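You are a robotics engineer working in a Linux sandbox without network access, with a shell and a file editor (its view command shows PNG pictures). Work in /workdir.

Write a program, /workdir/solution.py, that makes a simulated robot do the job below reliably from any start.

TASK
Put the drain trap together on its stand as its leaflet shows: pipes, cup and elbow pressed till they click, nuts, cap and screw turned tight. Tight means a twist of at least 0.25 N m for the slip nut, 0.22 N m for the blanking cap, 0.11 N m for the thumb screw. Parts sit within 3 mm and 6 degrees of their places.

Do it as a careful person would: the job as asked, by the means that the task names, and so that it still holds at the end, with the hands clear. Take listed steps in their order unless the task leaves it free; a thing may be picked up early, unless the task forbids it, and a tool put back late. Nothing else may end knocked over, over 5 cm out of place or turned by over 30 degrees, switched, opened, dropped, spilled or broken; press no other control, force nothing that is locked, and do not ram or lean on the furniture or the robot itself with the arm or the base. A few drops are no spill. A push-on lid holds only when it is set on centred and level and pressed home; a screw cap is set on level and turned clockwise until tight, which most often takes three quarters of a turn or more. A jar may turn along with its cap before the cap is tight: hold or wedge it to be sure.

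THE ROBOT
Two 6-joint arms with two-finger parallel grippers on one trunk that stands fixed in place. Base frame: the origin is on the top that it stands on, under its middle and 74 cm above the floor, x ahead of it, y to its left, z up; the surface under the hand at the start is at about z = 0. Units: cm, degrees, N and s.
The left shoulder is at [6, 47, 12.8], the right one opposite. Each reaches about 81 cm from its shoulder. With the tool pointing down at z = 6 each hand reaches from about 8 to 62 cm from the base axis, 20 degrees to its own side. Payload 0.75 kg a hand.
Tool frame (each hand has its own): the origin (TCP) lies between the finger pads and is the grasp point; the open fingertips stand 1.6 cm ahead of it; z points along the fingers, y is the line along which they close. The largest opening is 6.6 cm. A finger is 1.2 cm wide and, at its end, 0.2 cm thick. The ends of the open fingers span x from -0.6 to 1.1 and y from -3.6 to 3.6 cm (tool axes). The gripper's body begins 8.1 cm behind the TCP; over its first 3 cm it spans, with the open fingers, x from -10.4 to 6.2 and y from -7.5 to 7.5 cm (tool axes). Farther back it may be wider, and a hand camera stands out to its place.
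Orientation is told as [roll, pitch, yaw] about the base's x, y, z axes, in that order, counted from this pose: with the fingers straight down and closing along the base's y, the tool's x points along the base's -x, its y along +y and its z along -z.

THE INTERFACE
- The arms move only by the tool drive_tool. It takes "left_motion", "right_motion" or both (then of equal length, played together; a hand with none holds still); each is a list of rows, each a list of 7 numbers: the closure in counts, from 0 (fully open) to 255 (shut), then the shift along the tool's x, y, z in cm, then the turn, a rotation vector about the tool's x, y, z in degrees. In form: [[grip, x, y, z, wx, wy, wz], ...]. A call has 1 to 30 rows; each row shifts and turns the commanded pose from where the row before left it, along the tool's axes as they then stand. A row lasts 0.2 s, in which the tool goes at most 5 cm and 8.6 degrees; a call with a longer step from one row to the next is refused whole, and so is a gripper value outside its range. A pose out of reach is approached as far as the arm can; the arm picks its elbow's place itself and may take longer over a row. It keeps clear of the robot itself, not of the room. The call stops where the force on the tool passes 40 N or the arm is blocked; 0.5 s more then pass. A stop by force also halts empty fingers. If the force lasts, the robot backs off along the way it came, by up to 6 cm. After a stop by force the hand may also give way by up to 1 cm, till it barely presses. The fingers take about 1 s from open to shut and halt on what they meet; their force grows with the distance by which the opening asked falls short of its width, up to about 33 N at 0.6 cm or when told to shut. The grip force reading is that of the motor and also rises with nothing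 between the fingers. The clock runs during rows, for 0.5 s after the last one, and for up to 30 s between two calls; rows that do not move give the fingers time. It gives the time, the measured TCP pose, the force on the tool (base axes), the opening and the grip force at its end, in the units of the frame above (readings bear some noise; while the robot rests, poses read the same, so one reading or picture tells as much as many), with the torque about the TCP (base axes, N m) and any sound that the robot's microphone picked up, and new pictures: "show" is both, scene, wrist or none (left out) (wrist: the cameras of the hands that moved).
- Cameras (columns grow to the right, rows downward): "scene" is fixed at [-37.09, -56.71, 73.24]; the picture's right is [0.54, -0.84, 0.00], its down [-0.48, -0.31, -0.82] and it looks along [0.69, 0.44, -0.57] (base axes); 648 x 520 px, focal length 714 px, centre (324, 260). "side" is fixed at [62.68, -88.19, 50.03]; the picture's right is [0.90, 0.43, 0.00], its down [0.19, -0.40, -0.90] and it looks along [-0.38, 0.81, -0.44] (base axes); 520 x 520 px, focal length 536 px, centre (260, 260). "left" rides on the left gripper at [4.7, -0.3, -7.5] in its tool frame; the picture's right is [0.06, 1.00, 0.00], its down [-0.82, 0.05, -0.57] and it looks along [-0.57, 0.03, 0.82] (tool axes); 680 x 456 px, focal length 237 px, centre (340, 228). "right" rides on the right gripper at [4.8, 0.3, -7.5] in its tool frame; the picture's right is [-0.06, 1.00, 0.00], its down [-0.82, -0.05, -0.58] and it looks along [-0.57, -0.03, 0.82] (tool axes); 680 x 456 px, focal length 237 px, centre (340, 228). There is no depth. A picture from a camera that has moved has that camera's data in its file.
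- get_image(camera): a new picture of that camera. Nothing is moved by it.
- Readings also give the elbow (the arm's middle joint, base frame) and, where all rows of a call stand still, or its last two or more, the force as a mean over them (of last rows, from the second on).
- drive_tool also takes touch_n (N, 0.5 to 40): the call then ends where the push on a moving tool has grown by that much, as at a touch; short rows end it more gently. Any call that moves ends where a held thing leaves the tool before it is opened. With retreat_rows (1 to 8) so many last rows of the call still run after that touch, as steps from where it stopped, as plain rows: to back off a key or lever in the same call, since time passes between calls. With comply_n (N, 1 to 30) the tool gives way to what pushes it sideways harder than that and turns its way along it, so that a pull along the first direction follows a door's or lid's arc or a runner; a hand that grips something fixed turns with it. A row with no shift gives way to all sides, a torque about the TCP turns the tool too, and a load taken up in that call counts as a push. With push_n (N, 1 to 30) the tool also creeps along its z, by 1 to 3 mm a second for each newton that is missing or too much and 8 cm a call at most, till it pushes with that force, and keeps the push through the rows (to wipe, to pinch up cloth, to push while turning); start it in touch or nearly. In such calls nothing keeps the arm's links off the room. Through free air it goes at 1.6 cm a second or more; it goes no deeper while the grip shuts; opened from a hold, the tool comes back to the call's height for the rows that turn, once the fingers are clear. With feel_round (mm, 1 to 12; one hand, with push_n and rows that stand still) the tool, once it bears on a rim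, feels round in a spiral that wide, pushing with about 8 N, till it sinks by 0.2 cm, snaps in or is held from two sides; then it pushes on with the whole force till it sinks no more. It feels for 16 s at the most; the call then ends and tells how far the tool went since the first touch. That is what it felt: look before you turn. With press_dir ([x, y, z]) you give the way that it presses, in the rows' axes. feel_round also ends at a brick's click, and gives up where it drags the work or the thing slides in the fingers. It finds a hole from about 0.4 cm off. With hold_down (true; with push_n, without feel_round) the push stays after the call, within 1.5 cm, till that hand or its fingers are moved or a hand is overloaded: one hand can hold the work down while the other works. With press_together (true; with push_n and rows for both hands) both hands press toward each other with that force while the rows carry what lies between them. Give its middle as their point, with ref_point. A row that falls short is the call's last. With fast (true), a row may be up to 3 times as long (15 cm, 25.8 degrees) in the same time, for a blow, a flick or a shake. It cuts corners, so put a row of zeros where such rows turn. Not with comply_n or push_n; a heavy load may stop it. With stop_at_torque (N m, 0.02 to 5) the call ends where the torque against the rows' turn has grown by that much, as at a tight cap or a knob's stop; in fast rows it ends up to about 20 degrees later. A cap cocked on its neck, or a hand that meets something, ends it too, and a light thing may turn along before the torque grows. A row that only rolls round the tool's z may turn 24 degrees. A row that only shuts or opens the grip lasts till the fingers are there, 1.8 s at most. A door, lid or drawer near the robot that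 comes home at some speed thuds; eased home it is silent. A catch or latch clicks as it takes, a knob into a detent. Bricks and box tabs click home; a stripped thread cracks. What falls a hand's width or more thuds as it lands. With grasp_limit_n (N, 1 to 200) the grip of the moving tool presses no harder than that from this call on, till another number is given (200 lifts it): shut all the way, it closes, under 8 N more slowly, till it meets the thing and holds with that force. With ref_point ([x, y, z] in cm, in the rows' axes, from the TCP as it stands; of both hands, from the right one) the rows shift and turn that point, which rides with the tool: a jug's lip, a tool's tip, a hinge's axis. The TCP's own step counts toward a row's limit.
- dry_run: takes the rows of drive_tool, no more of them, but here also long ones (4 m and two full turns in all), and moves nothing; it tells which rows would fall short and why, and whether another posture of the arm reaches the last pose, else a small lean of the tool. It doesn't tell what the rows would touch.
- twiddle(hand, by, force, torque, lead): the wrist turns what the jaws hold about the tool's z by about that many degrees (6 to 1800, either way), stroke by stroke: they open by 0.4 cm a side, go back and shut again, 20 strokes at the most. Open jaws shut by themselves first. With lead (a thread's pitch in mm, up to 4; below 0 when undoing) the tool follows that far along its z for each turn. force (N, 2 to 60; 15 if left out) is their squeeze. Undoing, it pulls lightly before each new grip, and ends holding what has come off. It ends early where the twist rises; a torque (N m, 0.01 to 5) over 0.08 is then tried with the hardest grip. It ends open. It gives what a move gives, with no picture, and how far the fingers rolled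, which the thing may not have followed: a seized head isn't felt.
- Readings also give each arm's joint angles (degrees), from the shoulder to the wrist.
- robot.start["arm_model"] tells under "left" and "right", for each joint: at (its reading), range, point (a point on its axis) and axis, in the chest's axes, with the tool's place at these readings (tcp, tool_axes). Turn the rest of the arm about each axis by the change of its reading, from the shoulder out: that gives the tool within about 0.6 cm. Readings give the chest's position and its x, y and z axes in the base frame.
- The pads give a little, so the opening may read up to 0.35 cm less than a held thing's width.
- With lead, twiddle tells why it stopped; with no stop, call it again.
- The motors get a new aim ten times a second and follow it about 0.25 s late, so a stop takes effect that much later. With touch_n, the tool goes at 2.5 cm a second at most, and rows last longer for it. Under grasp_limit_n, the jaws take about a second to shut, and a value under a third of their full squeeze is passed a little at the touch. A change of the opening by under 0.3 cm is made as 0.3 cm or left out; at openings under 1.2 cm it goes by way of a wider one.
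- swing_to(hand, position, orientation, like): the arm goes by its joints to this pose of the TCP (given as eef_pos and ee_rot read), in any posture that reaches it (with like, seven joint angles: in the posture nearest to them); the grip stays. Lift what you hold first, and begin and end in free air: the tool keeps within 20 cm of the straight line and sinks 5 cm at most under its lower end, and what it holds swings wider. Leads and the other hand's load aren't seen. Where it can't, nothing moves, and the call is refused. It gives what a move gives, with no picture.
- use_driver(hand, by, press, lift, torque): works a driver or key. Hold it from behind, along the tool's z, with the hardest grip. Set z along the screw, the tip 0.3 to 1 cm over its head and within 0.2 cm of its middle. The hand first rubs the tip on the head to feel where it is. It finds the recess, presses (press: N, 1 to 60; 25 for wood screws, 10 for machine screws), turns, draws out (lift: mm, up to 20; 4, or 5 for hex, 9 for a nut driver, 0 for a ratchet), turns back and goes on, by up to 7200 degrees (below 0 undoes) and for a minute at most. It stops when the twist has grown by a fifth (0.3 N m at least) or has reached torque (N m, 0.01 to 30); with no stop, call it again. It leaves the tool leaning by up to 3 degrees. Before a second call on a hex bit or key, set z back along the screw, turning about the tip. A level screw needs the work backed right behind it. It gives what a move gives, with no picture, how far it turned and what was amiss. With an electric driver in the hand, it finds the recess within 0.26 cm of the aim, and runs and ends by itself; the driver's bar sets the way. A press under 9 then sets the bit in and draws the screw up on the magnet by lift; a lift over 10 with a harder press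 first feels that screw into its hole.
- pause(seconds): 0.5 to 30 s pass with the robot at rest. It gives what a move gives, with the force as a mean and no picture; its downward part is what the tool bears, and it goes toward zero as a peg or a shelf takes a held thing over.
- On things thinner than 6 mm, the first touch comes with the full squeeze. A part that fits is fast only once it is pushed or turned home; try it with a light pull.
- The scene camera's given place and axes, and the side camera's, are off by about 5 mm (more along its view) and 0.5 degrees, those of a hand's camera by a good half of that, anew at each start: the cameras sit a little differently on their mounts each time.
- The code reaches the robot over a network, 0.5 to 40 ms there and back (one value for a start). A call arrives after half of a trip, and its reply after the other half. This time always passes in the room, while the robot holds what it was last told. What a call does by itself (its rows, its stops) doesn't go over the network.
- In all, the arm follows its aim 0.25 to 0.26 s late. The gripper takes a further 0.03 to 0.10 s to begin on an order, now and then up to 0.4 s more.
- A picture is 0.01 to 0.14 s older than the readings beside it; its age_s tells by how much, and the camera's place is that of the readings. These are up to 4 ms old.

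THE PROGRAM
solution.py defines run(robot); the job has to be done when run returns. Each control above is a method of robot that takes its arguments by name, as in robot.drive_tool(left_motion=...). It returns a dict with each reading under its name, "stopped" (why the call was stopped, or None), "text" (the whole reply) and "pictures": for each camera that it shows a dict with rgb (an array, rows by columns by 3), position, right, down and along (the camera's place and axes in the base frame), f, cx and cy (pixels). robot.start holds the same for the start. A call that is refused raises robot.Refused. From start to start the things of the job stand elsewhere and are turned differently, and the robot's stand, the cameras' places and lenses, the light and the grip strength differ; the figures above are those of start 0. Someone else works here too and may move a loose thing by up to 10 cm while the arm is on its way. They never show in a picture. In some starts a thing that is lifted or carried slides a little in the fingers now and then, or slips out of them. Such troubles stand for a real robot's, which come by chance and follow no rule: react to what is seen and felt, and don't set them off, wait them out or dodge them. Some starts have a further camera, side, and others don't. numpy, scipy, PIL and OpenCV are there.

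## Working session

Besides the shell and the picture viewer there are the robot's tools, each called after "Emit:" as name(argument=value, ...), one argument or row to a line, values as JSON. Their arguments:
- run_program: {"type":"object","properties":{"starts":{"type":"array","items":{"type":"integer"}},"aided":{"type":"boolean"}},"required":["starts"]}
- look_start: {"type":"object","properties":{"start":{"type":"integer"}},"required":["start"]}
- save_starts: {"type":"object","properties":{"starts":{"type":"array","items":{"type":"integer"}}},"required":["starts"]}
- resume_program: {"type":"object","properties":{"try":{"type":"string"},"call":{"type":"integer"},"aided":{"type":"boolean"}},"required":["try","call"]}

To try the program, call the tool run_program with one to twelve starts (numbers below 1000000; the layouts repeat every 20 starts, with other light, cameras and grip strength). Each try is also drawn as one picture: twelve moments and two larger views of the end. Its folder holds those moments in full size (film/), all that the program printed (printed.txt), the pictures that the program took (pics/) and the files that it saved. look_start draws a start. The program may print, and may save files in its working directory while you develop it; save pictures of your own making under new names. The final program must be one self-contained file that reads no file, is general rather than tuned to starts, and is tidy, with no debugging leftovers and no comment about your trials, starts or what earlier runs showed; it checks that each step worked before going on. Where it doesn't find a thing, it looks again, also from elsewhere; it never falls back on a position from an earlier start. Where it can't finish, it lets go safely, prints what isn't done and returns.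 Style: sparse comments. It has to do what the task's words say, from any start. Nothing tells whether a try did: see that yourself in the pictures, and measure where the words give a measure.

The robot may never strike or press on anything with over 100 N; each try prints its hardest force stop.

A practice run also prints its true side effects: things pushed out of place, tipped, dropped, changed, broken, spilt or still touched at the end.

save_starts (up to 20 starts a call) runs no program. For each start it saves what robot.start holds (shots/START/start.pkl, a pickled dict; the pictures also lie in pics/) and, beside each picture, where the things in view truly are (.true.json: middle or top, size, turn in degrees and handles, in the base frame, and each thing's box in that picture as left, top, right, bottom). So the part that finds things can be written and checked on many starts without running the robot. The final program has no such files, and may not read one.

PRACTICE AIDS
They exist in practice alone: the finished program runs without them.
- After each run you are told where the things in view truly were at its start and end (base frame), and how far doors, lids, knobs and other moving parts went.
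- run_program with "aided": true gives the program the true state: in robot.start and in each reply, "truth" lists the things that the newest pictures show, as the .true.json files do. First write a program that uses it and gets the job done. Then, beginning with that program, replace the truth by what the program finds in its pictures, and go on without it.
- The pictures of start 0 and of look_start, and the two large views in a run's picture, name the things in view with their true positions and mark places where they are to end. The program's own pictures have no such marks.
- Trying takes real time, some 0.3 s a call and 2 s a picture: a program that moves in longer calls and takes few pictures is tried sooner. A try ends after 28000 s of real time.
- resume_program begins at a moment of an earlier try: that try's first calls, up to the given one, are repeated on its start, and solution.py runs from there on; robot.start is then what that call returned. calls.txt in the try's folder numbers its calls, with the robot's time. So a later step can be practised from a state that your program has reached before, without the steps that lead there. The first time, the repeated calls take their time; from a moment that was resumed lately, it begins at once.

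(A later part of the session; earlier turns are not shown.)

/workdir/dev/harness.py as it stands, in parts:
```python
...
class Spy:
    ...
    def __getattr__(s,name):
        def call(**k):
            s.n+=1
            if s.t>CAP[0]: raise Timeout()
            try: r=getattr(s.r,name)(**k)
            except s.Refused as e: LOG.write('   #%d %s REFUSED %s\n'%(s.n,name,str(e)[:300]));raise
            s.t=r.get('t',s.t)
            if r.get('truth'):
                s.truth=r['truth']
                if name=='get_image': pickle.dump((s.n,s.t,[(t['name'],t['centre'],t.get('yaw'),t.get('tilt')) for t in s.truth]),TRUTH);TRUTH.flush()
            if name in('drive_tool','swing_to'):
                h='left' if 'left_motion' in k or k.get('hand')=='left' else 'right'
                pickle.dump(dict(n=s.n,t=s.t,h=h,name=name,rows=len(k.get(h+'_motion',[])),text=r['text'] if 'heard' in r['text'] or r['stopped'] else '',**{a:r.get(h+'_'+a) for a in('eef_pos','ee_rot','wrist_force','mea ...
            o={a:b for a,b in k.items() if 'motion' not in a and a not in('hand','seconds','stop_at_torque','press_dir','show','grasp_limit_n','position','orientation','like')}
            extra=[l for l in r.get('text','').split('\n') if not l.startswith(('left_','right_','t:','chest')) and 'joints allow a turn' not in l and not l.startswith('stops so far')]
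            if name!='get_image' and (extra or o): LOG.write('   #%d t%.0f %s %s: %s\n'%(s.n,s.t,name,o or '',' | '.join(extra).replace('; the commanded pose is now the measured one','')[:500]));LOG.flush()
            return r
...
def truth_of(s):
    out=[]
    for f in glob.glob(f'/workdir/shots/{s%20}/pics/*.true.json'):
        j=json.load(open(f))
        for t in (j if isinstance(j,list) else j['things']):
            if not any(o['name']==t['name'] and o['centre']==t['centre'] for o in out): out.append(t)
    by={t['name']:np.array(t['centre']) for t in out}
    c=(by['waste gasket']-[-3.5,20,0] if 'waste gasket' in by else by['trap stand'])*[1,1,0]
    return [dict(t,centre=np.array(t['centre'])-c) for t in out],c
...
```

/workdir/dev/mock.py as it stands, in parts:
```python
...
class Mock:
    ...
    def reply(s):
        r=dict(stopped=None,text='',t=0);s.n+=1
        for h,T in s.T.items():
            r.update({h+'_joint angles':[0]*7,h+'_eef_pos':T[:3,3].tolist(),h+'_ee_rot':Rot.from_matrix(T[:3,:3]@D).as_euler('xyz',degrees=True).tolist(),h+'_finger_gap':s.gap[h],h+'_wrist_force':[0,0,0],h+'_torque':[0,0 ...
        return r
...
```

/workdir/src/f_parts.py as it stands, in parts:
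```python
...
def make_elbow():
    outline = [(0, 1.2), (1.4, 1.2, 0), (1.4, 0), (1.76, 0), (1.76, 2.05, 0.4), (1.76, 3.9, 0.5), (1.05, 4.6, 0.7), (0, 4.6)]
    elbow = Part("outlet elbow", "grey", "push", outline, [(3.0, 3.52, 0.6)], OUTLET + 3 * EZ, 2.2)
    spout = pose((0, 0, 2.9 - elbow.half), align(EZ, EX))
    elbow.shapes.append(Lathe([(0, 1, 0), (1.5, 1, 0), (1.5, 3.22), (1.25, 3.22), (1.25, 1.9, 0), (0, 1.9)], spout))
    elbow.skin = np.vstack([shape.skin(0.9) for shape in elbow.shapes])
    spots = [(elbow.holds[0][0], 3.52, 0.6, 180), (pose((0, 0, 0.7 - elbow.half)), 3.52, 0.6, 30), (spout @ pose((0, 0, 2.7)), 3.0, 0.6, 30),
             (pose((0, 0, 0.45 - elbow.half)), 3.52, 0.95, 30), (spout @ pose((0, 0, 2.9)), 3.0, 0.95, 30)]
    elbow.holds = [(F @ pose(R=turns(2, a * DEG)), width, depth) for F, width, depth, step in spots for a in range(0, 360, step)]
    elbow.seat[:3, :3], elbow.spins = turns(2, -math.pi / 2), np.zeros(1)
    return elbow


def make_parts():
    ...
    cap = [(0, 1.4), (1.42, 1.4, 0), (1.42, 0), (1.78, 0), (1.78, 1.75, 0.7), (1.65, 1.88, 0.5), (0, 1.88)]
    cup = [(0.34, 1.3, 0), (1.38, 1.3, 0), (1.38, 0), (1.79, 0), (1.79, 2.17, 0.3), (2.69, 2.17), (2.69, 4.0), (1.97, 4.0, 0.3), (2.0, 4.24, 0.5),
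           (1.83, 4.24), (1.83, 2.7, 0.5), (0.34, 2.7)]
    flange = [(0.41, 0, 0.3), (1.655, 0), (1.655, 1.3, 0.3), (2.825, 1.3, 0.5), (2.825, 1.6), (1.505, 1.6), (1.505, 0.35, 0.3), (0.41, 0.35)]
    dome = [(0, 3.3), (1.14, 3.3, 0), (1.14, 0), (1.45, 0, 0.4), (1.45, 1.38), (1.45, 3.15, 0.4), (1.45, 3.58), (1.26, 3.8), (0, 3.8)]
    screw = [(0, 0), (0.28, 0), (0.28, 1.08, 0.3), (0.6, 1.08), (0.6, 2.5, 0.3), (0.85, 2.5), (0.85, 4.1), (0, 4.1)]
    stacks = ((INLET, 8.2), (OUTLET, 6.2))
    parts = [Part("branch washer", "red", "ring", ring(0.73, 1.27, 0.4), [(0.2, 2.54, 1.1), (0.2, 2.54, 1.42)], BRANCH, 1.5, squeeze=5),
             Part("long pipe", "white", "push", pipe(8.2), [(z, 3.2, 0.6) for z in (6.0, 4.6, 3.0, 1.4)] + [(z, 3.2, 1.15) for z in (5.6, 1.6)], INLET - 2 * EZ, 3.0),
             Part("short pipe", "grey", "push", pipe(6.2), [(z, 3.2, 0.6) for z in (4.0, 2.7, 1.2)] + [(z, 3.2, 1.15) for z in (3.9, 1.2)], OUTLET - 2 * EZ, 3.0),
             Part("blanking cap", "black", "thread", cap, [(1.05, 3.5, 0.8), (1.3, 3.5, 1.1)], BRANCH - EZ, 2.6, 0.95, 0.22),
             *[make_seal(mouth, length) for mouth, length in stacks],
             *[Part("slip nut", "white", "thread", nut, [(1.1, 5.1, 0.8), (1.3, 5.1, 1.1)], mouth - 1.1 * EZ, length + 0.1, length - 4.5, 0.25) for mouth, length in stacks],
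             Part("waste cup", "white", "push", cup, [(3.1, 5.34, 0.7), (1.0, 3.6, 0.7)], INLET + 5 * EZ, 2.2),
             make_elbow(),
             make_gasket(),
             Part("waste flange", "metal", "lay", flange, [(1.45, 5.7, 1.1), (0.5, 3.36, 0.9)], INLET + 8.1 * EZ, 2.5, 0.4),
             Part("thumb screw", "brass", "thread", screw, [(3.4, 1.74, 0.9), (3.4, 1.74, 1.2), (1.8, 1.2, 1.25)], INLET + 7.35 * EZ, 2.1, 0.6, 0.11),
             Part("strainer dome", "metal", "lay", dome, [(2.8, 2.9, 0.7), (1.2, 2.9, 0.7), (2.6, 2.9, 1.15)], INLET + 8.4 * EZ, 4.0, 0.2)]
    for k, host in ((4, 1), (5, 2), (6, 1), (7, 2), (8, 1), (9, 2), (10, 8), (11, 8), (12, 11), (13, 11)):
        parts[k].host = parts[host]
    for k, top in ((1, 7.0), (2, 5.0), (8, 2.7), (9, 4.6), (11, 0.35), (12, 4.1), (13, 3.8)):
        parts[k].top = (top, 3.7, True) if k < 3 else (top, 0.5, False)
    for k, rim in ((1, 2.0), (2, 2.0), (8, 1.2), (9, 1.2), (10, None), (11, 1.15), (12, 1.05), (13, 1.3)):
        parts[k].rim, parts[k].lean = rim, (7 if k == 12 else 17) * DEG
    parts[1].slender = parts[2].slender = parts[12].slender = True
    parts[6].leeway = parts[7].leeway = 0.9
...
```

```bash
cd /workdir; awk '/step done waste flange/{f=1} f' runs/035_start8/log.txt | grep -v "^#[0-9]* \(spy\|watch\|hold\|confirm\|options\)" | cut -c1-190 | sed -n 1,110p
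```

```text
== step done waste flange at t 517 cpu 76
#279 grab 0.36 1.63 1.74 F 0.0 32.9
#281 exchange 8.08 5
#290 grab 0.06 1.02 1.20 F 33.0 33.1
#294 exchange 5.26 12
#304 grab 0.10 1.66 1.74 F 33.2 33.1
#307 slid [-0.28 -0.    0.73] [-0.9  6.4  0.1]
#308 TRUE held thumb screw [11.5 11.  13.1] tilt 103 yaw 8.00 believed [11.63 11.45 13.52] tilt 102
#313 host waste flange sure 0.49 score 0.51 n145 [ 0.08 -0.06 -0.12]
#324 down 0.91 [ 0.09 -0.1   0.96] [7.33 9.8  3.76]
#325 down 0.35 [-0.01 -0.09  0.74] [ 8.45 10.7   7.24]
#329 down 0.93 [ 0.07 -0.05  0.99] [ 8.5  11.66  5.47]
#330 down 0.35 [-0.03  0.01  0.67] [ 8.51 11.21  5.64]
#331 TRUE !touch thumb screw [ 0.1  0.8 21.3] tilt 1 yaw 5.00 believed [ 0.13  1.14 21.02] tilt 0
   #333 t644 drive_tool : heard: pop, pop
#333 started 200.00 0.67 0.02 [-5.19 -8.31 -3.48] 0.02
#334 TRUE !started thumb screw [ 0.   1.  20.6] tilt 0 yaw 173.00 believed [ 0.01  1.05 20.37] tilt 3
#335 TRUE !down thumb screw [ 0.   1.  20.6] tilt 0 yaw 173.00 believed [ 0.01  1.05 20.37] tilt 3
#339 TRUE put thumb screw [ 0.   0.9 20.7] tilt 0 yaw 173.00 believed [ 0.07  1.08 20.65] tilt 0
#351 grab 0.05 1.66 1.74 F 0.0 32.7
   #353 t674 drive_tool : heard: pop
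#353 pressed 15 [-0.01 -0.05 -0.05] [-0.3  0.   0. ] [-6.3 -7.7  4. ] 3
   #354 t675 drive_tool : heard: snap
#354 pressed 19 [-0.07 -0.   -0.08] [-0.1 -0.3  0. ] [-1.9 -2.1 12.4] 2
   #355 t675 drive_tool : heard: pop
#355 pressed 23 [-0.09 -0.05 -0.23] [-0.4 -0.1  0.1] [ 4.5  9.9 24.5] 3
#356 pressed 27 [-0.07  0.04 -0.31] [-0.2 -0.3  0.2] [ 4.2 11.3 29. ] 3
#357 pressed 31 [-0.13  0.02 -0.61] [-0.6 -0.1  0.2] [ 0.8  6.  21.3] 3
   #358 t679 drive_tool : heard: snap
#358 eased [ 0.04  0.02 -1.41] [-1.1  0.7  0.1] [ 7.4 11.6  3.8] 2
   #360 t684 drive_tool : heard: pop
#360 piece 55.90 -1.45 [-4.23 -4.57  2.54] 0.05 3
#362 pressed 15 [-0.01 -0.01 -0.01] [-0.1 -0.  -0. ] [-1.8 -1.2  9.2] 3
#363 pressed 19 [ 0.    0.07 -0.08] [-0.  -0.2  0.1] [-2.  -1.  14.4] 3
   #364 t687 drive_tool : heard: snap
#364 pressed 23 [-0.01  0.05 -0.13] [-0.1 -0.3  0.1] [ 5.1 10.4 24.8] 2
#365 pressed 27 [-0.04  0.04 -0.13] [ 0.1 -0.4  0.1] [ 4.3  8.1 28.1] 2
#366 pressed 31 [-0.03  0.03 -0.13] [ 0.1 -0.4  0.2] [ 4.9 10.1 33.2] 2
#367 eased [-0.04 -0.05  0.19] [ 0.1 -0.2  0.1] [-0.4 -0.1  1.5] 2
#369 piece 111.53 -1.51 [-1.53  0.2   6.47] 0.02 2
   #371 t697 drive_tool : heard: pop
#371 pressed 15 [ 0.    0.06 -0.09] [-0.  -0.2  0. ] [-1.5 -3.3  7.3] 3
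   #372 t698 drive_tool : heard: snap
#372 pressed 19 [ 0.09  0.1  -0.08] [ 0.2 -0.3  0. ] [ 5.3  8.1 21.1] 2
#373 pressed 23 [ 0.15  0.01 -0.08] [-0.  -0.5 -0.1] [ 5.4  9.6 23.6] 2
#374 pressed 27 [ 0.15 -0.01 -0.08] [-0.  -0.5 -0.1] [ 7.6 10.3 30.3] 2
   #375 t700 drive_tool : heard: pop
#375 pressed 31 [ 0.2   0.03 -0.1 ] [ 0.3 -0.7 -0. ] [ 7.8 12.9 33.5] 3
#376 eased [ 0.13 -0.06  0.17] [-0.1 -0.3 -0.1] [-3.7 -7.   0.3] 3
#378 piece 167.32 -1.39 [-1.14 -0.06  6.  ] 0.07 3
#380 pressed 15 [-0.02  0.01 -0.02] [ 0.1  0.1 -0. ] [ 2.8  5.5 11.6] 3
   #381 t708 drive_tool : heard: snap
#381 pressed 19 [ 0.14  0.07 -0.18] [ 0.1 -0.2 -0.1] [ 1.1  3.1 13.9] 2
#382 pressed 23 [ 0.13  0.04 -0.19] [ 0.2 -0.3  0. ] [ 6.   9.8 24.4] 2
   #383 t710 drive_tool : heard: pop
#383 pressed 27 [ 0.26  0.02 -0.23] [ 0.3 -0.4 -0.1] [ 3.7  6.2 25.9] 3
#384 pressed 31 [ 0.25  0.   -0.22] [ 0.3 -0.7 -0.1] [ 8.3 12.  33.6] 3
   #385 t713 drive_tool : heard: snap
#385 eased [ 0.12 -0.1   0.11] [ 0.1 -0.3  0. ] [ -4.7 -10.   -2.2] 2
#387 piece 222.92 -1.48 [-3.28 -4.12  1.21] 0.05 2
   #389 t719 drive_tool : heard: pop
#389 pressed 15 [ 0.19 -0.16 -0.1 ] [-0.2 -0.1 -0.2] [-2.6 -5.9  5.5] 3
#390 pressed 19 [ 0.18 -0.16 -0.1 ] [-0.2 -0.1 -0.1] [-1.5 -2.9 12. ] 3
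   #391 t721 drive_tool : heard: snap
#391 pressed 23 [ 0.28 -0.17 -0.11] [-0.1 -0.3 -0.1] [ 1.6  0.8 19.2] 2
   #392 t721 drive_tool : heard: pop
#392 pressed 27 [ 0.32 -0.22 -0.11] [-0.3 -0.3 -0.1] [ 1.5 -0.8 22. ] 3
   #393 t722 drive_tool : heard: snap, snap
#393 pressed 31 [ 0.36 -0.24 -0.11] [-0.2 -0.6 -0.1] [ 6.3  2.3 27.9] 1
   #394 t724 drive_tool : heard: pop
#394 eased [ 0.36 -0.23 -0.11] [-0.3 -0.3 -0.1] [6.8 7.6 5.3] 2
   #396 t728 drive_tool : heard: pop | stopped in row 6 (right hand): the torque grew by the amount asked
#396 piece 247.27 -1.59 [ 0.6  1.2 -0.3] -0.04 3
#397 TRUE !stroke thumb screw [-0.3  0.9 20.6] tilt 1 yaw -72.00 believed [-0.22  0.86 18.76] tilt 3
#411 snug [0.03 0.01 0.03 0.04 0.01 0.03 0.03 0.01 0.03 0.01 0.03 0.03 0.03 0.05]
#415 TRUE turning thumb screw [ 0.1  0.7 20.9] tilt 1 yaw 56.00 believed [-0.16  0.83 20.5 ] tilt 0
#422 pressed 15 [-0.   -0.19 -0.58] [-1.   0.2 -0.1] [0.9 1.7 2.5] 3
#423 pressed 19 [ 0.03 -0.14 -0.95] [-0.6 -0.1 -0. ] [ 3.1  4.5 15.5] 3
#424 eased [ 0.03 -0.01 -0.89] [-0. -0. -0.] [5.9 9.4 6.6] 3
#426 piece 55.50 -0.80 [ 4.05  7.33 12.34] 0.02 3
#428 pressed 15 [ 0.04 -0.15 -0.06] [-0.2 -0.2 -0.1] [ 6.5  9.5 17.5] 3
#429 pressed 19 [-0.02 -0.19 -0.29] [-0.4 -0.4  0. ] [ 1.3  0.4 11.1] 3
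#430 pressed 23 [-0.02 -0.27 -0.8 ] [-0.9 -0.2 -0.1] [ 4.5  7.1 19.4] 3
   #431 t774 drive_tool : heard: snap
#431 pressed 27 [-0.02 -0.21 -1.02] [-0.7 -0.4  0.1] [ 4.5  9.  23.5] 2
#432 eased [-0.   -0.19 -1.  ] [-0.3 -0.2 -0. ] [2.1 2.8 1.7] 2
   #434 t779 drive_tool : stopped in row 7 (right hand): the torque grew by the amount asked
#434 piece 89.96 -1.81 [-2.7 -3.7  0.7] -0.05 2
#435 TRUE !stroke thumb screw [-0.5  0.1 20.7] tilt 4 yaw -40.00 believed [-0.45  0.66 18.54] tilt 1
#449 snug [0.   0.07 0.09 0.09 0.08 0.08 0.12 0.13 0.08 0.14 0.12 0.08 0.04 0.07]
#453 TRUE turning thumb screw [-0.4  0.5 20.7] tilt 2 yaw -46.00 believed [-0.38  0.65 20.5 ] tilt 0
#460 pressed 15 [ 0.03 -0.09 -0.8 ] [-1.   0.3 -0.1] [-1.4 -2.3  0.2] 2
#461 pressed 19 [ 0.05 -0.07 -1.61] [-1.2  0.3 -0. ] [ 5.8  9.6 15.5] 2
#462 eased [ 0.1   0.16 -1.6 ] [-0.1  0.  -0. ] [ 6.8 10.4  8. ] 2
#464 piece 55.93 -1.54 [1.07 2.51 7.3 ] 0.02 2
#466 pressed 15 [ 0.03 -0.05 -0.14] [-0.  -0.2  0. ] [ 2.6  5.2 14.5] 2
#467 pressed 19 [ 0.04 -0.07 -0.18] [-0.2 -0.3  0. ] [ 0.1  2.2 14.5] 2
#468 pressed 23 [ 0.03 -0.08 -0.19] [-0.2 -0.3  0. ] [ 3.4  6.4 20.9] 2
#469 pressed 27 [ 0.06 -0.1  -0.19] [-0.2 -0.4  0. ] [ 2.3  3.9 21.8] 2
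#470 pressed 31 [ 0.06 -0.11 -0.2 ] [-0.2 -0.5  0. ] [ 4.  10.4 31.1] 2
#471 eased [ 0.05 -0.12 -0.04] [-0.1 -0.3 -0.1] [-5.  -6.9 -1.4] 2
   #473 t829 drive_tool : stopped in row 4 (right hand): the torque grew by the amount asked
#473 piece 74.06 -1.69 [-2.  -3.5 -0.1] -0.04 2
#474 TRUE !stroke thumb screw [-0.5  0.  20.7] tilt 5 yaw -116.00 believed [-0.29  0.6  18.66] tilt 0
#488 snug [0.04 0.11 0.1  0.13 0.14 0.16 0.13 0.15 0.12 0.17 0.17 0.13 0.12 0.13]
#492 TRUE turning thumb screw [-0.5  0.3 20.7] tilt 3 yaw -94.00 believed [-0.44  0.6  20.5 ] tilt 0
#499 pressed 15 [ 0.08 -0.11 -0.59] [-0.9  0.1 -0.1] [-1.9 -1.9  0.1] 2
#500 pressed 19 [ 0.2  -0.18 -1.57] [-1.4  0.1 -0.1] [ 2.9  4.9 10.3] 2
#501 eased [ 0.14  0.08 -1.54] [-0.4 -0.   0.1] [ 6.  10.   5.1] 2
#503 piece 55.38 -1.47 [0.14 0.99 4.85] 0.07 2
```

```bash
cd /workdir; cat > dev/tr.py <<'E'
"""tr.py RUN a b : calls with sounds and the truth of the stack"""
import sys,pickle,numpy as np,glob,json
def load(p):
    f=open(p,'rb');o=[]
    while 1:
        try:o.append(pickle.load(f))
        except Exception:return o
run,a,b=sys.argv[1],int(sys.argv[2]),int(sys.argv[3]);allc=len(sys.argv)>4
T=load(f'/workdir/runs/{run}/truth.pkl');C=load(f'/workdir/runs/{run}/calls.pkl')
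s=int(run.split('start')[1])%20;c0={0:(27.3,-5.5),11:(27.3,-5.5),5:(32.3,-.5)}.get(s,(32.3,4.5) if s in(6,10,18,19) else (32.3,-5.5))
ev=[]
for n,t,th in T:
    if a<=n<=b:
        d={x[0]:x for x in th};o=''
        for k in('trap stand','long pipe','waste cup','waste gasket','waste flange','thumb screw','strainer dome','short pipe','outlet elbow'):
            if k in d and (d[k][1][2]>9 or k=='trap stand'): x=d[k];o+=' %s(%.1f %.1f %.1f y%.0f t%s)'%(k.split()[1][:4],x[1][0]-c0[0],x[1][1]-c0[1],x[1][2],x[2],x[3])
        ev.append((n,'T'+o))
for c in C:
    if a<=c['n']<=b and (c['text'] or allc):
        h=[l for l in c['text'].split('\n') if 'heard' in l or 'stopped' in l]
        ev.append((c['n'],'%s r%d p%s o%s F%s M%s g%.2f %s'%(c['h'][0],c['rows'],np.round(np.subtract(c['eef_pos'],[*c0,0]),2),c['ee_rot'],c['mean force'] or c['wrist_force'],c['torque'],c['finger_gap'],' '.join(h)[:60])))
last=None
for n,e in sorted(ev):
    if e!=last: print(n,e)
    last=e
E
python3 dev/tr.py 035_start1 150 186 1; python3 dev/tr.py 035_start9 152 180 1 | sed -n 3,22p
```

```text
150 T stan(0.0 0.0 5.9 y-90 t0) pipe(0.0 1.0 13.0 y-180 t0) cup(0.1 0.9 19.4 y46 t0)
151 r r3 p[ 0.08  0.91 21.67] o[0.0, 0.4, -90.3] F[-0.9, -0.2, -5.1] M[0.09, -0.18, 0.0] g5.27 
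152 r r3 p[ 0.06  0.79 21.51] o[-0.3, 0.2, -90.4] F[3.4, 3.7, 2.8] M[0.03, -0.01, -0.02] g5.27 
153 r r3 p[ 0.21  0.81 21.5 ] o[-0.3, -0.1, -90.4] F[-6.9, -11.2, -6.2] M[0.19, -0.02, 0.04] g5.27 
154 T stan(0.0 0.0 5.9 y-90 t0) pipe(0.0 1.0 13.0 y-180 t0) cup(0.2 1.0 19.7 y46 t0)
155 r r3 p[ 0.08  0.75 21.21] o[-0.6, -0.2, -90.2] F[8.0, 11.2, 4.3] M[-0.16, 0.01, -0.02] g5.27 
156 r r3 p[ 0.11  0.83 21.45] o[-0.1, 0.0, -90.2] F[1.1, -0.3, -3.4] M[0.01, 0.1, 0.04] g5.27 
157 r r5 p[ 0.09  0.78 20.88] o[-0.3, 0.1, -90.4] F[7.04, 12.1, 5.11] M[-0.16, 0.08, 0.0] g5.27 
158 r r5 p[ 0.03  0.77 20.5 ] o[-0.2, 0.5, -90.4] F[5.88, 11.31, 4.17] M[-0.09, 0.08, 0.01] g5.27 
159 r r5 p[ 0.03  0.82 19.97] o[-0.3, 0.4, -90.3] F[0.35, 2.95, 10.91] M[-0.21, 0.23, 0.0] g5.27 
160 r r2 p[ 0.    0.79 19.95] o[-0.2, 0.5, -90.2] F[5.6, 11.5, 18.7] M[-0.05, 0.02, -0.03] g5.27 
161 r r1 p[-0.02  0.78 19.94] o[-0.1, 0.6, -90.2] F[8.1, 11.8, 21.5] M[0.0, 0.06, 0.02] g5.27 
162 r r1 p[ 0.    0.74 19.93] o[-0.1, 0.6, -90.2] F[1.6, 2.5, 17.0] M[0.3, -0.12, -0.02] g5.27 
163 r r1 p[-1.000e-02  7.900e-01  1.984e+01] o[-0.1, 0.6, -90.2] F[3.0, 6.5, 22.6] M[0.11, 0.07, -0.01] g5.27 heard: snap
164 r r5 p[-0.04  0.71 20.01] o[-0.2, 0.5, -90.2] F[-4.7, -7.6, -4.7] M[0.28, -0.1, -0.01] g5.27 heard: pop
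165 T stan(0.0 0.0 5.9 y-90 t0) pipe(-0.1 0.9 13.2 y-180 t0) cup(-0.1 0.9 18.2 y46 t0)
166 r r1 p[-0.03  0.72 19.97] o[-0.1, 0.5, -90.2] F[4.9, 7.7, 6.4] M[-0.23, 0.07, 0.02] g5.27 
167 r r2 p[-0.05  0.78 19.95] o[-0.1, 0.7, -90.2] F[1.05, 2.19, 1.66] M[0.16, -0.05, 0.0] g6.48 
168 r r7 p[-0.11  0.62 24.13] o[0.0, 0.9, -90.2] F[-7.3, -12.0, -6.3] M[0.15, -0.04, 0.0] g6.48 
169 T stan(0.0 0.0 5.9 y-90 t0) pipe(0.0 1.0 13.1 y-180 t0) cup(0.0 1.0 18.2 y46 t0)
170 r r3 p[ 0.09  0.49 24.35] o[-0.2, 0.0, -90.4] F[-6.6, -11.2, -6.6] M[0.22, -0.05, 0.06] g0.59 
171 T stan(0.0 0.0 5.9 y-90 t0) pipe(0.0 1.0 13.1 y-180 t0) cup(0.0 1.0 18.2 y46 t0)
172 r r4 p[ 0.07  0.62 22.5 ] o[-0.1, 0.1, -90.3] F[8.2, 12.8, 4.8] M[-0.16, 0.07, -0.04] g0.59 
173 r r3 p[ 0.15  0.52 22.49] o[-0.2, 0.0, -90.3] F[-3.3, -3.7, -1.0] M[0.13, -0.13, -0.05] g0.59 
174 T stan(0.0 0.0 5.9 y-90 t0) pipe(0.0 1.0 13.1 y-180 t0) cup(0.0 1.0 18.2 y46 t0)
175 r r4 p[ 0.12  0.67 20.84] o[-0.1, 0.1, -90.3] F[8.9, 12.3, 3.9] M[-0.17, 0.04, -0.01] g0.59 
176 r r3 p[ 0.09  0.61 20.86] o[-0.2, 0.0, -90.3] F[5.6, 7.8, 1.1] M[0.2, -0.04, -0.01] g0.59 
177 r r4 p[ 0.1   0.62 20.46] o[-0.2, 0.0, -90.3] F[7.0, 11.1, 5.9] M[-0.11, 0.17, 0.01] g0.59 
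178 r r3 p[ 0.1   0.61 20.47] o[-0.2, 0.0, -90.3] F[5.9, 10.7, 4.7] M[-0.11, 0.12, -0.02] g0.59 
179 r r5 p[ 0.    0.44 20.44] o[-0.3, -0.2, -90.3] F[-2.3, -2.7, 6.9] M[0.11, -0.04, 0.02] g0.59 
180 r r1 p[-1.000e-02  4.200e-01  2.042e+01] o[-0.5, -0.4, -90.3] F[-3.3, -5.8, 9.5] M[0.29, -0.08, -0.03] g0.59 
181 r r1 p[ 0.    0.48 20.33] o[-0.4, -0.4, -90.3] F[3.9, 7.1, 24.7] M[-0.04, 0.14, -0.04] g0.59 heard: snap
182 r r5 p[ 0.09  0.57 20.34] o[-0.2, -0.1, -90.3] F[2.0, 4.1, 2.2] M[-0.14, 0.13, 0.03] g0.59 
183 r r2 p[ 0.09  0.58 20.34] o[-0.2, 0.0, -90.3] F[2.71, 4.2, 1.79] M[-0.14, 0.13, 0.01] g0.59 
184 r r7 p[ 0.04  0.5  24.31] o[0.0, 0.2, -90.3] F[-7.8, -11.6, -7.8] M[0.17, -0.07, -0.02] g0.59 
185 T stan(0.0 0.0 5.9 y-90 t0) pipe(0.0 1.0 13.0 y-180 t0) cup(0.0 1.0 18.0 y46 t0)
186 r r27 p[ -1.81 -32.6   26.22] o[0.1, -0.2, 28.2] F[4.4, 3.0, 3.6] M[0.01, 0.16, -0.03] g0.59 
154 r r5 p[-0.11  1.29 20.17] o[2.4, 0.9, -2.6] F[7.72, 12.77, 3.67] M[-0.2, 0.08, 0.02] g5.10 
155 r r4 p[-0.14  1.3  19.8 ] o[2.5, 0.9, -2.6] F[7.97, 12.48, 4.45] M[-0.18, 0.06, 0.01] g5.10 
156 r r5 p[-0.17  1.3  19.75] o[2.4, 0.7, -2.5] F[3.5, 7.5, 13.8] M[0.14, 0.0, -0.02] g5.10 
157 r r1 p[-0.18  1.28 19.74] o[2.6, 0.6, -2.5] F[6.0, 10.6, 19.2] M[0.13, 0.03, 0.01] g5.10 
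158 r r1 p[-0.2   1.28 19.73] o[2.4, 0.3, -2.6] F[3.8, 8.2, 20.2] M[0.33, -0.15, -0.08] g5.10 
159 r r1 p[-0.2   1.28 19.72] o[2.4, 0.3, -2.5] F[3.0, 9.7, 21.1] M[0.23, -0.12, -0.01] g5.10 
160 r r1 p[-0.17  1.29 19.59] o[2.4, 0.2, -2.5] F[2.2, 8.0, 19.9] M[0.44, -0.08, 0.05] g5.10 heard: snap
161 r r6 p[-0.19  1.26 19.77] o[2.5, 0.7, -2.7] F[1.4, 1.9, 0.9] M[-0.19, 0.01, -0.02] g5.10 heard: pop
162 T stan(0.0 0.0 5.9 y-90 t0) pipe(0.0 1.0 13.2 y44 t0) cup(0.0 0.9 18.2 y180 t0)
163 r r1 p[-0.19  1.27 19.77] o[2.5, 0.7, -2.7] F[1.6, 2.3, -1.3] M[0.0, -0.06, -0.03] g5.10 
164 r r2 p[-0.22  1.29 19.79] o[2.6, 0.9, -2.7] F[3.16, 5.06, 1.86] M[-0.19, 0.02, -0.03] g6.29 
165 r r7 p[-0.25  1.21 24.22] o[2.7, 0.7, -2.5] F[-7.3, -12.6, -8.2] M[0.2, -0.11, -0.01] g6.29 
166 T stan(0.0 0.0 5.9 y-90 t0) pipe(0.0 1.0 13.1 y44 t0) cup(0.0 1.0 18.2 y180 t0)
167 r r3 p[-0.12  1.27 24.34] o[2.2, 1.0, -2.0] F[-7.1, -11.9, -6.3] M[0.13, -0.08, -0.01] g0.51 
168 T stan(0.0 0.0 5.9 y-90 t0) pipe(0.0 1.0 13.1 y44 t0) cup(0.0 1.0 18.2 y180 t0)
169 r r4 p[ 0.05  1.33 22.15] o[2.0, 1.2, -2.1] F[7.6, 14.5, 5.9] M[-0.25, 0.07, -0.04] g0.51 
170 r r3 p[-0.15  1.37 22.16] o[2.1, 1.1, -2.1] F[8.4, 13.6, 5.4] M[-0.13, 0.15, 0.05] g0.51 
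171 r r3 p[-0.04  1.3  22.2 ] o[2.2, 1.2, -2.4] F[3.4, 6.6, -0.8] M[-0.05, -0.06, 0.0] g0.51 
172 T stan(0.0 0.0 5.9 y-90 t0) pipe(0.0 1.0 13.1 y44 t0) cup(0.0 1.0 18.2 y180 t0)
173 r r4 p[-0.12  1.37 20.65] o[2.3, 1.0, -2.4] F[8.4, 13.0, 4.1] M[-0.12, 0.19, 0.05] g0.51 
```

```bash
cd /workdir; for d in runs/033_start*; do echo "--- $d"; grep -E "step done|heard:" $d/log.txt | sed -E 's/.*heard: ([a-z, ]*).*/\1/; s/== step done (.*) at t.*/[\1]/' | tr '\n' ' ' | cut -c1-500; echo; done
```

```text
--- runs/033_start0
snap  pop  snap  pop snap thud 

--- runs/033_start1
snap  pop snap  pop 

--- runs/033_start4
snap  snap  pop snap pop snap pop snap snap snap  

--- runs/033_start5
snap  snap  snap pop snap snap pop pop, snap snap  

--- runs/033_start6
snap  snap  pop  snap snap pop snap snap pop 

--- runs/033_start7
snap  snap  snap, pop  snap pop  snap pop  snap thud 
```

```bash
cd /workdir; for s in 4 5 6 7 1 0; do echo "--- $s"; grep -E "heard:|TRUE (put|tight|END|done|step|!)" runs/033_start$s/log.txt | grep -vE "washer|seal|cap" | sed -E 's/ believed.*//; s/drive_tool //; s/\| stopped.*heard/ heard/' | cut -c1-110 | head -42; done 2>/dev/null | head -150; ls runs/033_start4 runs/035_start8
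```

```text
--- 4
   #152 t264 {'push_n': 16, 'feel_round': 3}: the right tool went since the first touch: [0.14, 0.03, -1.71] |
#157 TRUE put long pipe [ 0.  1. 13.] tilt 0 yaw -16.00
   #182 t307 {'push_n': 16, 'feel_round': 3}: the right tool went since the first touch: [-0.04, -0.03, -1.79]
#187 TRUE put short pipe [ 0.  -7.5 12. ] tilt 0 yaw -45.00
   #373 t542 : heard: pop
   #386 t562 {'push_n': 30}: heard: snap
   #416 t596 : heard: pop
   #417 t597 : heard: snap
   #425 t605 : heard: pop
   #426 t608 {'push_n': 30}: heard: snap
#464 TRUE put slip nut [ 0.1  1.  11.8] tilt 0 yaw -14.00
#497 TRUE put slip nut [ 0.1 -7.5 11.8] tilt 0 yaw -66.00
#558 TRUE tight slip nut [ 0.   0.9 10.9] tilt 0 yaw -21.00
#624 TRUE tight slip nut [ 0.1 -7.6 10.9] tilt 0 yaw -72.00
   #652 t992 {'push_n': 30}: heard: snap
#657 TRUE put waste cup [ 0.1  0.9 18. ] tilt 0 yaw 83.00
   #783 t1226 {'push_n': 16, 'feel_round': 3}: the right tool went since the first touch: [0.03, 0.09, -0.16] 
#788 TRUE put outlet elbow [ 0.1 -8.4 16.2] tilt 0 yaw -90.00
#826 TRUE END long pipe [ 0.1  0.8 13. ] tilt 0 yaw -19.00
#826 TRUE END short pipe [ 0.1 -7.6 12. ] tilt 0 yaw -45.00
#826 TRUE END slip nut [ 0.1  0.8 10.9] tilt 0 yaw -21.00
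#826 TRUE END slip nut [ 0.1 -7.7 10.9] tilt 0 yaw -72.00
#826 TRUE END waste cup [ 0.1  0.8 18. ] tilt 0 yaw 83.00
#826 TRUE END outlet elbow [ 0.1 -8.4 16.2] tilt 0 yaw -90.00
#826 TRUE END waste gasket [-3.5 19.8  6.5] tilt 1 yaw -90.00
#826 TRUE END waste flange [ 5.  17.6  1.7] tilt 0 yaw 139.00
#826 TRUE END thumb screw [15.2  6.8  1.8] tilt 90 yaw 153.00
#826 TRUE END strainer dome [21.1 -3.2  1.4] tilt 89 yaw -98.00
--- 5
   #160 t286 {'push_n': 16, 'feel_round': 3}: the right tool went since the first touch: [0.02, 0.03, -0.2] | 
#165 TRUE put long pipe [ 0.  1. 13.] tilt 0 yaw -60.00
   #208 t366 {'push_n': 16, 'feel_round': 3}: the left tool went since the first touch: [0.04, 0.0, -0.18] | h
#213 TRUE put short pipe [ 0.  -7.5 12. ] tilt 0 yaw -150.00
#482 TRUE put slip nut [ 0.1  0.9 11.8] tilt 0 yaw -112.00
#587 TRUE put slip nut [ 0.1 -7.6 11.8] tilt 0 yaw -56.00
#650 TRUE tight slip nut [ 0.   1.1 10.9] tilt 0 yaw -133.00
#775 TRUE tight slip nut [-0.1 -7.4 10.9] tilt 0 yaw -63.00
   #818 t1279 {'push_n': 30}: heard: snap
#823 TRUE put waste cup [ 0.   1.1 18.1] tilt 0 yaw 164.00
   #824 t1285 swing_to : heard: pop
   #863 t1359 {'push_n': 30}: heard: snap
   #866 t1361 : heard: snap
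   #867 t1363 : heard: pop
#868 TRUE put outlet elbow [ 0.1 -8.1 16.2] tilt 0 yaw -86.00
   #869 t1364 swing_to : heard: pop, snap
#917 TRUE put waste gasket [-0.3  1.  20.4] tilt 4 yaw 17.00
   #957 t1513 {'push_n': 8, 'feel_round': 3}: the right tool went since the first touch: [0.16, -0.01, -0.04] 
#962 TRUE put waste flange [ 0.1  1.1 20. ] tilt 4 yaw -74.00
#1075 TRUE put thumb screw [ 0.   2.1 21. ] tilt 43 yaw 69.00
#1110 TRUE END long pipe [ 0.1  1.1 13. ] tilt 0 yaw -55.00
#1110 TRUE END short pipe [ 0.1 -7.3 12. ] tilt 0 yaw -148.00
#1110 TRUE END slip nut [ 0.1  1.1 10.9] tilt 0 yaw -133.00
#1110 TRUE END slip nut [ 0.1 -7.4 10.9] tilt 0 yaw -62.00
#1110 TRUE END waste cup [ 0.1  1.1 18. ] tilt 0 yaw 170.00
#1110 TRUE END outlet elbow [ 0.2 -8.1 16.2] tilt 0 yaw -86.00
#1110 TRUE END waste gasket [-0.3  1.  20.3] tilt 4 yaw 16.00
#1110 TRUE END waste flange [ 0.1  1.1 20. ] tilt 4 yaw -74.00
#1110 TRUE END thumb screw [ 0.   2.1 21. ] tilt 43 yaw 69.00
#1110 TRUE END strainer dome [ 21.5 -16.5   1.9] tilt 0 yaw 14.00
--- 6
   #424 t883 {'push_n': 16, 'feel_round': 3}: the left tool went since the first touch: [0.06, 0.1, -0.18] | h
#429 TRUE put long pipe [ 0.   1.3 13. ] tilt 0 yaw -8.00
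   #473 t952 {'push_n': 16, 'feel_round': 3}: the right tool went since the first touch: [0.13, -0.14, -0.5] |
#478 TRUE put short pipe [ 0.  -7.2 12. ] tilt 0 yaw 79.00
   #720 t1289 {'push_n': 8, 'feel_round': 3}: the left tool went since the first touch: [0.08, 0.12, -3.1] | h
#725 TRUE put slip nut [ 0.1  1.2 11.8] tilt 0 yaw -59.00
   #737 t1310 {'push_n': 30}: heard: snap
#792 TRUE put slip nut [ 0.1 -7.3 11.8] tilt 0 yaw -167.00
#853 TRUE tight slip nut [ 0.1  1.2 10.9] tilt 0 yaw -66.00
#921 TRUE tight slip nut [ 0.  -7.4 10.9] tilt 0 yaw -175.00
   #969 t1683 {'push_n': 30}: heard: snap
   #973 t1687 : heard: pop
#974 TRUE put waste cup [-0.2  1.  18.2] tilt 3 yaw 18.00
   #985 t1706 {'push_n': 30}: heard: snap
   #1037 t1797 {'push_n': 30}: heard: snap
#1042 TRUE put outlet elbow [ 0.1 -8.1 16.2] tilt 0 yaw -89.00
   #1044 t1802 : heard: pop
#1075 TRUE put waste gasket [ 0.3  1.  20.2] tilt 2 yaw 57.00
#1105 TRUE END long pipe [ 0.1  1.1 13. ] tilt 0 yaw -3.00
#1105 TRUE END short pipe [ 0.1 -7.4 12.1] tilt 0 yaw 82.00
#1105 TRUE END slip nut [ 0.1  1.1 10.9] tilt 0 yaw -66.00
#1105 TRUE END slip nut [ 0.1 -7.4 10.9] tilt 0 yaw -175.00
#1105 TRUE END waste cup [ 0.1  1.1 18. ] tilt 0 yaw 18.00
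#1105 TRUE END outlet elbow [ 0.1 -8.1 16.3] tilt 0 yaw -86.00
#1105 TRUE END waste gasket [ 0.3  1.  20.2] tilt 2 yaw 57.00
#1105 TRUE END waste flange [ 4.1 17.   1.7] tilt 0 yaw -85.00
#1105 TRUE END thumb screw [11.1 14.4  1.8] tilt 90 yaw -139.00
#1105 TRUE END strainer dome [ 10.7 -15.5   2.8] tilt 0 yaw 32.00
--- 7
   #217 t429 {'push_n': 16, 'feel_round': 3}: the right tool went since the first touch: [0.07, -0.02, -0.11] 
#222 TRUE put long pipe [ 0.   1.2 13. ] tilt 0 yaw -92.00
   #271 t514 {'push_n': 16, 'feel_round': 3}: the right tool went since the first touch: [0.05, -0.12, -0.13] 
#276 TRUE put short pipe [ 0.  -7.3 12. ] tilt 0 yaw 15.00
#525 TRUE put slip nut [ 0.1  1.2 11.8] tilt 0 yaw 85.00
#559 TRUE put slip nut [ 0.1 -7.3 11.8] tilt 0 yaw -12.00
#628 TRUE tight slip nut [ 0.2  1.4 10.9] tilt 0 yaw 76.00
#696 TRUE tight slip nut [ 0.3 -7.  10.9] tilt 0 yaw -20.00
   #721 t1185 {'push_n': 16, 'feel_round': 3}: the left tool went since the first touch: [-0.04, 0.02, -0.28] 
#726 TRUE put waste cup [ 0.3  1.5 18.2] tilt 0 yaw -38.00
   #740 t1212 {'push_n': 30}: heard: snap
   #811 t1355 {'push_n': 30, 'feel_round': 3}: the right tool went since the first touch: [0.0, -0.09, -0.01] 
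   #812 t1358 {'push_n': 30}: heard: snap
#817 TRUE put outlet elbow [ 0.4 -7.7 16.3] tilt 0 yaw -84.00
   #819 t1366 : heard: pop | stopped in row 10 (right hand): the held thing left the tool
   #836 t1384 {'push_n': 30}: heard: snap
#872 TRUE put waste gasket [-0.6  2.8 17.9] tilt 94 yaw 53.00
#904 TRUE put waste flange [ 1.2  1.2 19.9] tilt 8 yaw -127.00
#981 TRUE put thumb screw [-31.   -3.5   0.9] tilt 90 yaw 5.00
   #982 t1600 : heard: thud
#1054 TRUE END long pipe [ 1.2  1.2 13. ] tilt 0 yaw -96.00
#1054 TRUE END short pipe [ 0.7 -7.3 12. ] tilt 0 yaw 8.00
#1054 TRUE END slip nut [ 1.2  1.2 10.9] tilt 0 yaw 73.00
#1054 TRUE END slip nut [ 0.7 -7.3 10.9] tilt 0 yaw -23.00
#1054 TRUE END waste cup [ 1.2  1.2 18. ] tilt 0 yaw -42.00
#1054 TRUE END outlet elbow [ 0.5 -8.9 16.4] tilt 24 yaw -106.00
#1054 TRUE END waste gasket [-8.1 17.9  1. ] tilt 163 yaw -73.00
#1054 TRUE END waste flange [ 1.2  1.1 19.6] tilt 0 yaw -130.00
#1054 TRUE END thumb screw [-15.2  22.3 -73.1] tilt 90 yaw 129.00
#1054 TRUE END strainer dome [ 12.6 -12.7   2.8] tilt 0 yaw 19.00
--- 1
   #148 t255 {'push_n': 16, 'feel_round': 3}: the right tool went since the first touch: [0.1, -0.03, -0.12] |
#153 TRUE put long pipe [ 0.  1. 13.] tilt 0 yaw 0.00
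   #236 t424 : heard: pop
   #254 t451 {'push_n': 30, 'feel_round': 3}: the left tool went since the first touch: [-0.64, 0.06, 0.85] | 
#259 TRUE put short pipe [  0.1 -17.9   2.5] tilt 90 yaw 2.00
   #459 t816 : heard: pop
#849 TRUE END long pipe [ 0.1  2.3 13.1] tilt 0 yaw 6.00
#849 TRUE END short pipe [  0.1 -17.9   2.5] tilt 90 yaw 2.00
#849 TRUE END slip nut [ 16.8 -26.4   1.9] tilt 0 yaw 40.00
#849 TRUE END slip nut [ 7.2 31.9  1.9] tilt 0 yaw 143.00
#849 TRUE END waste cup [21.1 32.4  2.4] tilt 72 yaw -110.00
#849 TRUE END outlet elbow [ 12.5 -35.6   2. ] tilt 76 yaw -172.00
#849 TRUE END waste gasket [-3.5 20.   2. ] tilt 0 yaw -90.00
#849 TRUE END waste flange [12.3  5.7  1.7] tilt 0 yaw -168.00
#849 TRUE END thumb screw [ 3.3 19.2  1.8] tilt 90 yaw -82.00
#849 TRUE END strainer dome [  4.9 -14.9   2.8] tilt 0 yaw 83.00
--- 0
   #147 t272 {'push_n': 16, 'feel_round': 3}: the right tool went since the first touch: [-0.15, 0.01, -0.14] 
#152 TRUE put long pipe [ 0.  1. 13.] tilt 0 yaw 90.00
   #197 t371 {'push_n': 30, 'feel_round': 3}: the left tool went since the first touch: [-0.1, 0.62, -1.44] | 
   #417 t834 {'push_n': 16, 'feel_round': 3}: the right tool went since the first touch: [0.0, -0.32, -2.01] |
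#422 TRUE put short pipe [ 0.1 -7.5 12. ] tilt 0 yaw -165.00
   #432 t849 : heard: pop
   #433 t852 {'push_n': 30}: heard: snap
   #613 t1093 : heard: thud
#1330 TRUE END long pipe [12.2  7.6  2.5] tilt 90 yaw -168.00
#1330 TRUE END short pipe [ 0.1 -7.6 12. ] tilt 0 yaw -166.00
#1330 TRUE END slip nut [ 10.3 -38.    1. ] tilt 0 yaw 170.00
#1330 TRUE END slip nut [-0.4 35.3  1.6] tilt 14 yaw -83.00
runs/033_start4:
calls.txt
ck_end.pkl
ck_held0.pkl
ck_held1.pkl
ck_held2.pkl
ck_held3.pkl
ck_held4.pkl
ck_held5.pkl
ck_held6.pkl
ck_held7.pkl
ck_held8.pkl
ck_held9.pkl
ck_step0.pkl
ck_step1.pkl
ck_step10.pkl
ck_step11.pkl
ck_step2.pkl
ck_step3.pkl
ck_step4.pkl
ck_step5.pkl
ck_step6.pkl
ck_step7.pkl
ck_step8.pkl
ck_step9.pkl
film
film.png
log.txt
moves.pkl
pics
printed.txt
solution.py
start.pkl
views.pkl

runs/035_start8:
calls.pkl
calls.txt
film
film.png
log.txt
moves.pkl
pics
printed.txt
solution.py
truth.pkl
views.pkl
```

```bash
cd /workdir; f(){ awk -v a=$2 -v b=$3 '{n=$1; sub("#","",n); if (n+0>=a && n+0<=b) print}' runs/035_start$1/log.txt | sed -E 's/drive_tool //' | cut -c1-${4:-150}; }; for s in 1 5 7 10 11 12; do grep -H TROUBLE runs/035_start$s/log.txt | cut -c10-190; done; echo; f 11 160 200
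```

```text
start1/log.txt:#215 TRUE TROUBLE no free way for the right arm waste gasket [-14.4   9.5   4.6] tilt 1 yaw -86.00 believed [-14.46   9.62   4.69] tilt 5
start1/log.txt:#358 TRUE TROUBLE the thumb screw does not find its way in thumb screw [ 0.2  0.7 21.3] tilt 2 yaw 38.00 believed [ 0.17  1.05 21.2 ] tilt 1
start1/log.txt:#651 TRUE TROUBLE the fingers missed the thumb screw thumb screw [-1.9 -1.3 20.4] tilt 38 yaw -15.00 believed [-1.46 -0.22 20.5 ] tilt 0
start5/log.txt:#222 TRUE TROUBLE the waste gasket does not go in waste gasket [-0.1  1.  20.2] tilt 2 yaw -16.00 believed [-0.02  1.23 20.22] tilt 1
start5/log.txt:#283 TRUE TROUBLE the waste flange does not lie as it did waste flange unknown [12.4  4.8  1.7] 
start7/log.txt:#244 TRUE TROUBLE the waste flange has slipped out of the fingers waste flange unknown [14.4  2.   2.4] 
start7/log.txt:#633 TRUE TROUBLE the fingers missed the thumb screw thumb screw [-16.1   8.9   2.7] tilt 89 yaw -116.00 believed [-2.98  2.07 20.5 ] tilt 0
start10/log.txt:#272 TRUE TROUBLE the waste flange does not find its way in waste flange [ 0.1  0.9 20.8] tilt 2 yaw 60.00 believed [-0.09  1.   20.71] tilt 0
start10/log.txt:#536 TRUE TROUBLE the fingers missed the thumb screw thumb screw [-0.6  0.6 20.7] tilt 4 yaw 79.00 believed [-0.07  1.93 20.5 ] tilt 0
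start10/log.txt:#673 TRUE TROUBLE the fingers missed the thumb screw thumb screw [ 0.2  3.3 20.7] tilt 20 yaw 50.00 believed [-0.39  1.92 20.5 ] tilt 0
start11/log.txt:#198 TRUE TROUBLE the waste gasket does not sit in its place waste gasket unknown [-0.1 39.3 24.1] 
start11/log.txt:#348 TRUE TROUBLE the long pipe does not lie as it did long pipe unknown [ 7.6 14.8  2.9] 
start11/log.txt:#502 TRUE TROUBLE the long pipe is not to be seen long pipe [ 1.6 14.7  7.1] tilt 52 yaw 129.00 believed [ 1.69 14.61  7.46] tilt 53
start11/log.txt:#507 TRUE TROUBLE no free way for the left arm long pipe [ 1.6 14.6 11.2] tilt 53 yaw 128.00 believed [ 1.6  14.72 11.23] tilt 53
start11/log.txt:#534 TRUE TROUBLE the long pipe is not to be seen long pipe [ 8.3 11.1  9.7] tilt 21 yaw 131.00 believed [ 8.28 10.38  9.72] tilt 34
start11/log.txt:#538 TRUE TROUBLE no free way for the left arm long pipe [ 8.2 11.2 12. ] tilt 23 yaw 130.00 believed [ 8.17 10.65 11.73] tilt 36
start11/log.txt:#551 TRUE TROUBLE the hand is held off the long pipe long pipe [ 3.4 18.4 10.5] tilt 51 yaw 131.00 believed [ 4.01 17.12 10.77] tilt 69
start12/log.txt:#368 TRUE TROUBLE no free way for the right arm thumb screw [-11.2   0.8   0.9] tilt 90 yaw 13.00 believed [-11.1    0.87   0.68] tilt 90
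start12/log.txt:#372 TRUE TROUBLE no free way for the left arm thumb screw [-11.2   0.8   0.9] tilt 90 yaw 13.00 believed [-11.1    0.87   0.68] tilt 90
start12/log.txt:#385 TRUE TROUBLE no free way for the right arm thumb screw [-11.2   0.7   5.4] tilt 90 yaw 12.00 believed [-11.19   1.12   5.12] tilt 88

#161 spy left waste cup sure 0.66 score 0.61 n217 16.91 [0.01 0.03 0.13] 0.30
#161 TRUE put waste cup [ 0.  1. 18.] tilt 0 yaw 89.00 believed [ 0.01  1.1  18.2 ] tilt 0
#161 TRUE step waste cup [ 0.  1. 18.] tilt 0 yaw 89.00 believed [ 0.    1.07 18.07] tilt 0
#163 watch left waste gasket sure 0.76 score 0.57 n127 [-0.07  0.   -0.04] [-1.2 -4.6 -0.1]
#163 confirm 11.04 7.86
#165 watch left waste gasket sure 0.75 score 0.58 n124 [0.01 0.03 0.01] [-0.3  1.2 -0. ]
#165 confirm 9.46 6.07
#169 grab 0.07 0.54 0.80 F 14.0 0.1
#171 hold left waste gasket sure 0.73 score 0.64 n89 [ 0.02 -0.    0.07] [ 0.1 -0.9  0. ] wide 0.70
#171 options 3.44 inf 3.73
#171 TRUE held waste gasket [-3.5 20.1  6.6] tilt 4 yaw -90.00 believed [-3.61 20.28  6.64] tilt 5
#174 hold left waste gasket sure 0.66 score 0.66 n87 [-0.03 -0.01  0.04] [ 0.  -0.8  0. ] wide 0.71
#174 host waste cup sure 0.66 score 0.64 n209 [0.   0.   0.02]
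#176 hold left waste gasket sure 0.63 score 0.69 n87 [-0.01 -0.   -0.  ] [ 0. -0.  0.] wide 0.72
#181 hold left waste gasket sure 0.61 score 0.66 n87 [-0.01  0.   -0.01] [ 0. -0.  0.] wide 0.68
#186 down 0.38 [-0.03 -0.02  0.31] [  6.26 -14.94   5.18]
#187 down -0.11 [-0.06 -0.02 -0.04] [  5.75 -15.05   5.28]
#188 hold left waste gasket sure 0.69 score 0.69 n82 [-0.01 -0.   -0.03] [ 0. -0.  0.] wide 0.75
#188 set 0.09 0.11 0.14
#189 TRUE !down waste gasket [-0.1  0.9 20.2] tilt 1 yaw 0.00 believed [-0.08  1.   20.13] tilt 0
   #191 t332 : heard: pop
#193 spy left waste gasket sure 0.45 score 0.29 n103 0.28 [0.3  0.72 0.41] 1.88
#195 spy left waste gasket sure 0.40 score 0.09 n174 -20.41 [ 0.14 -0.13  0.2 ] 3.15
#198 spy right waste gasket sure 0.31 score 0.07 n175 -28.83 [0.1  0.08 0.3 ] 0.90
#198 TRUE TROUBLE the waste gasket does not sit in its place waste gasket unknown [-0.1 39.3 24.1] 
```

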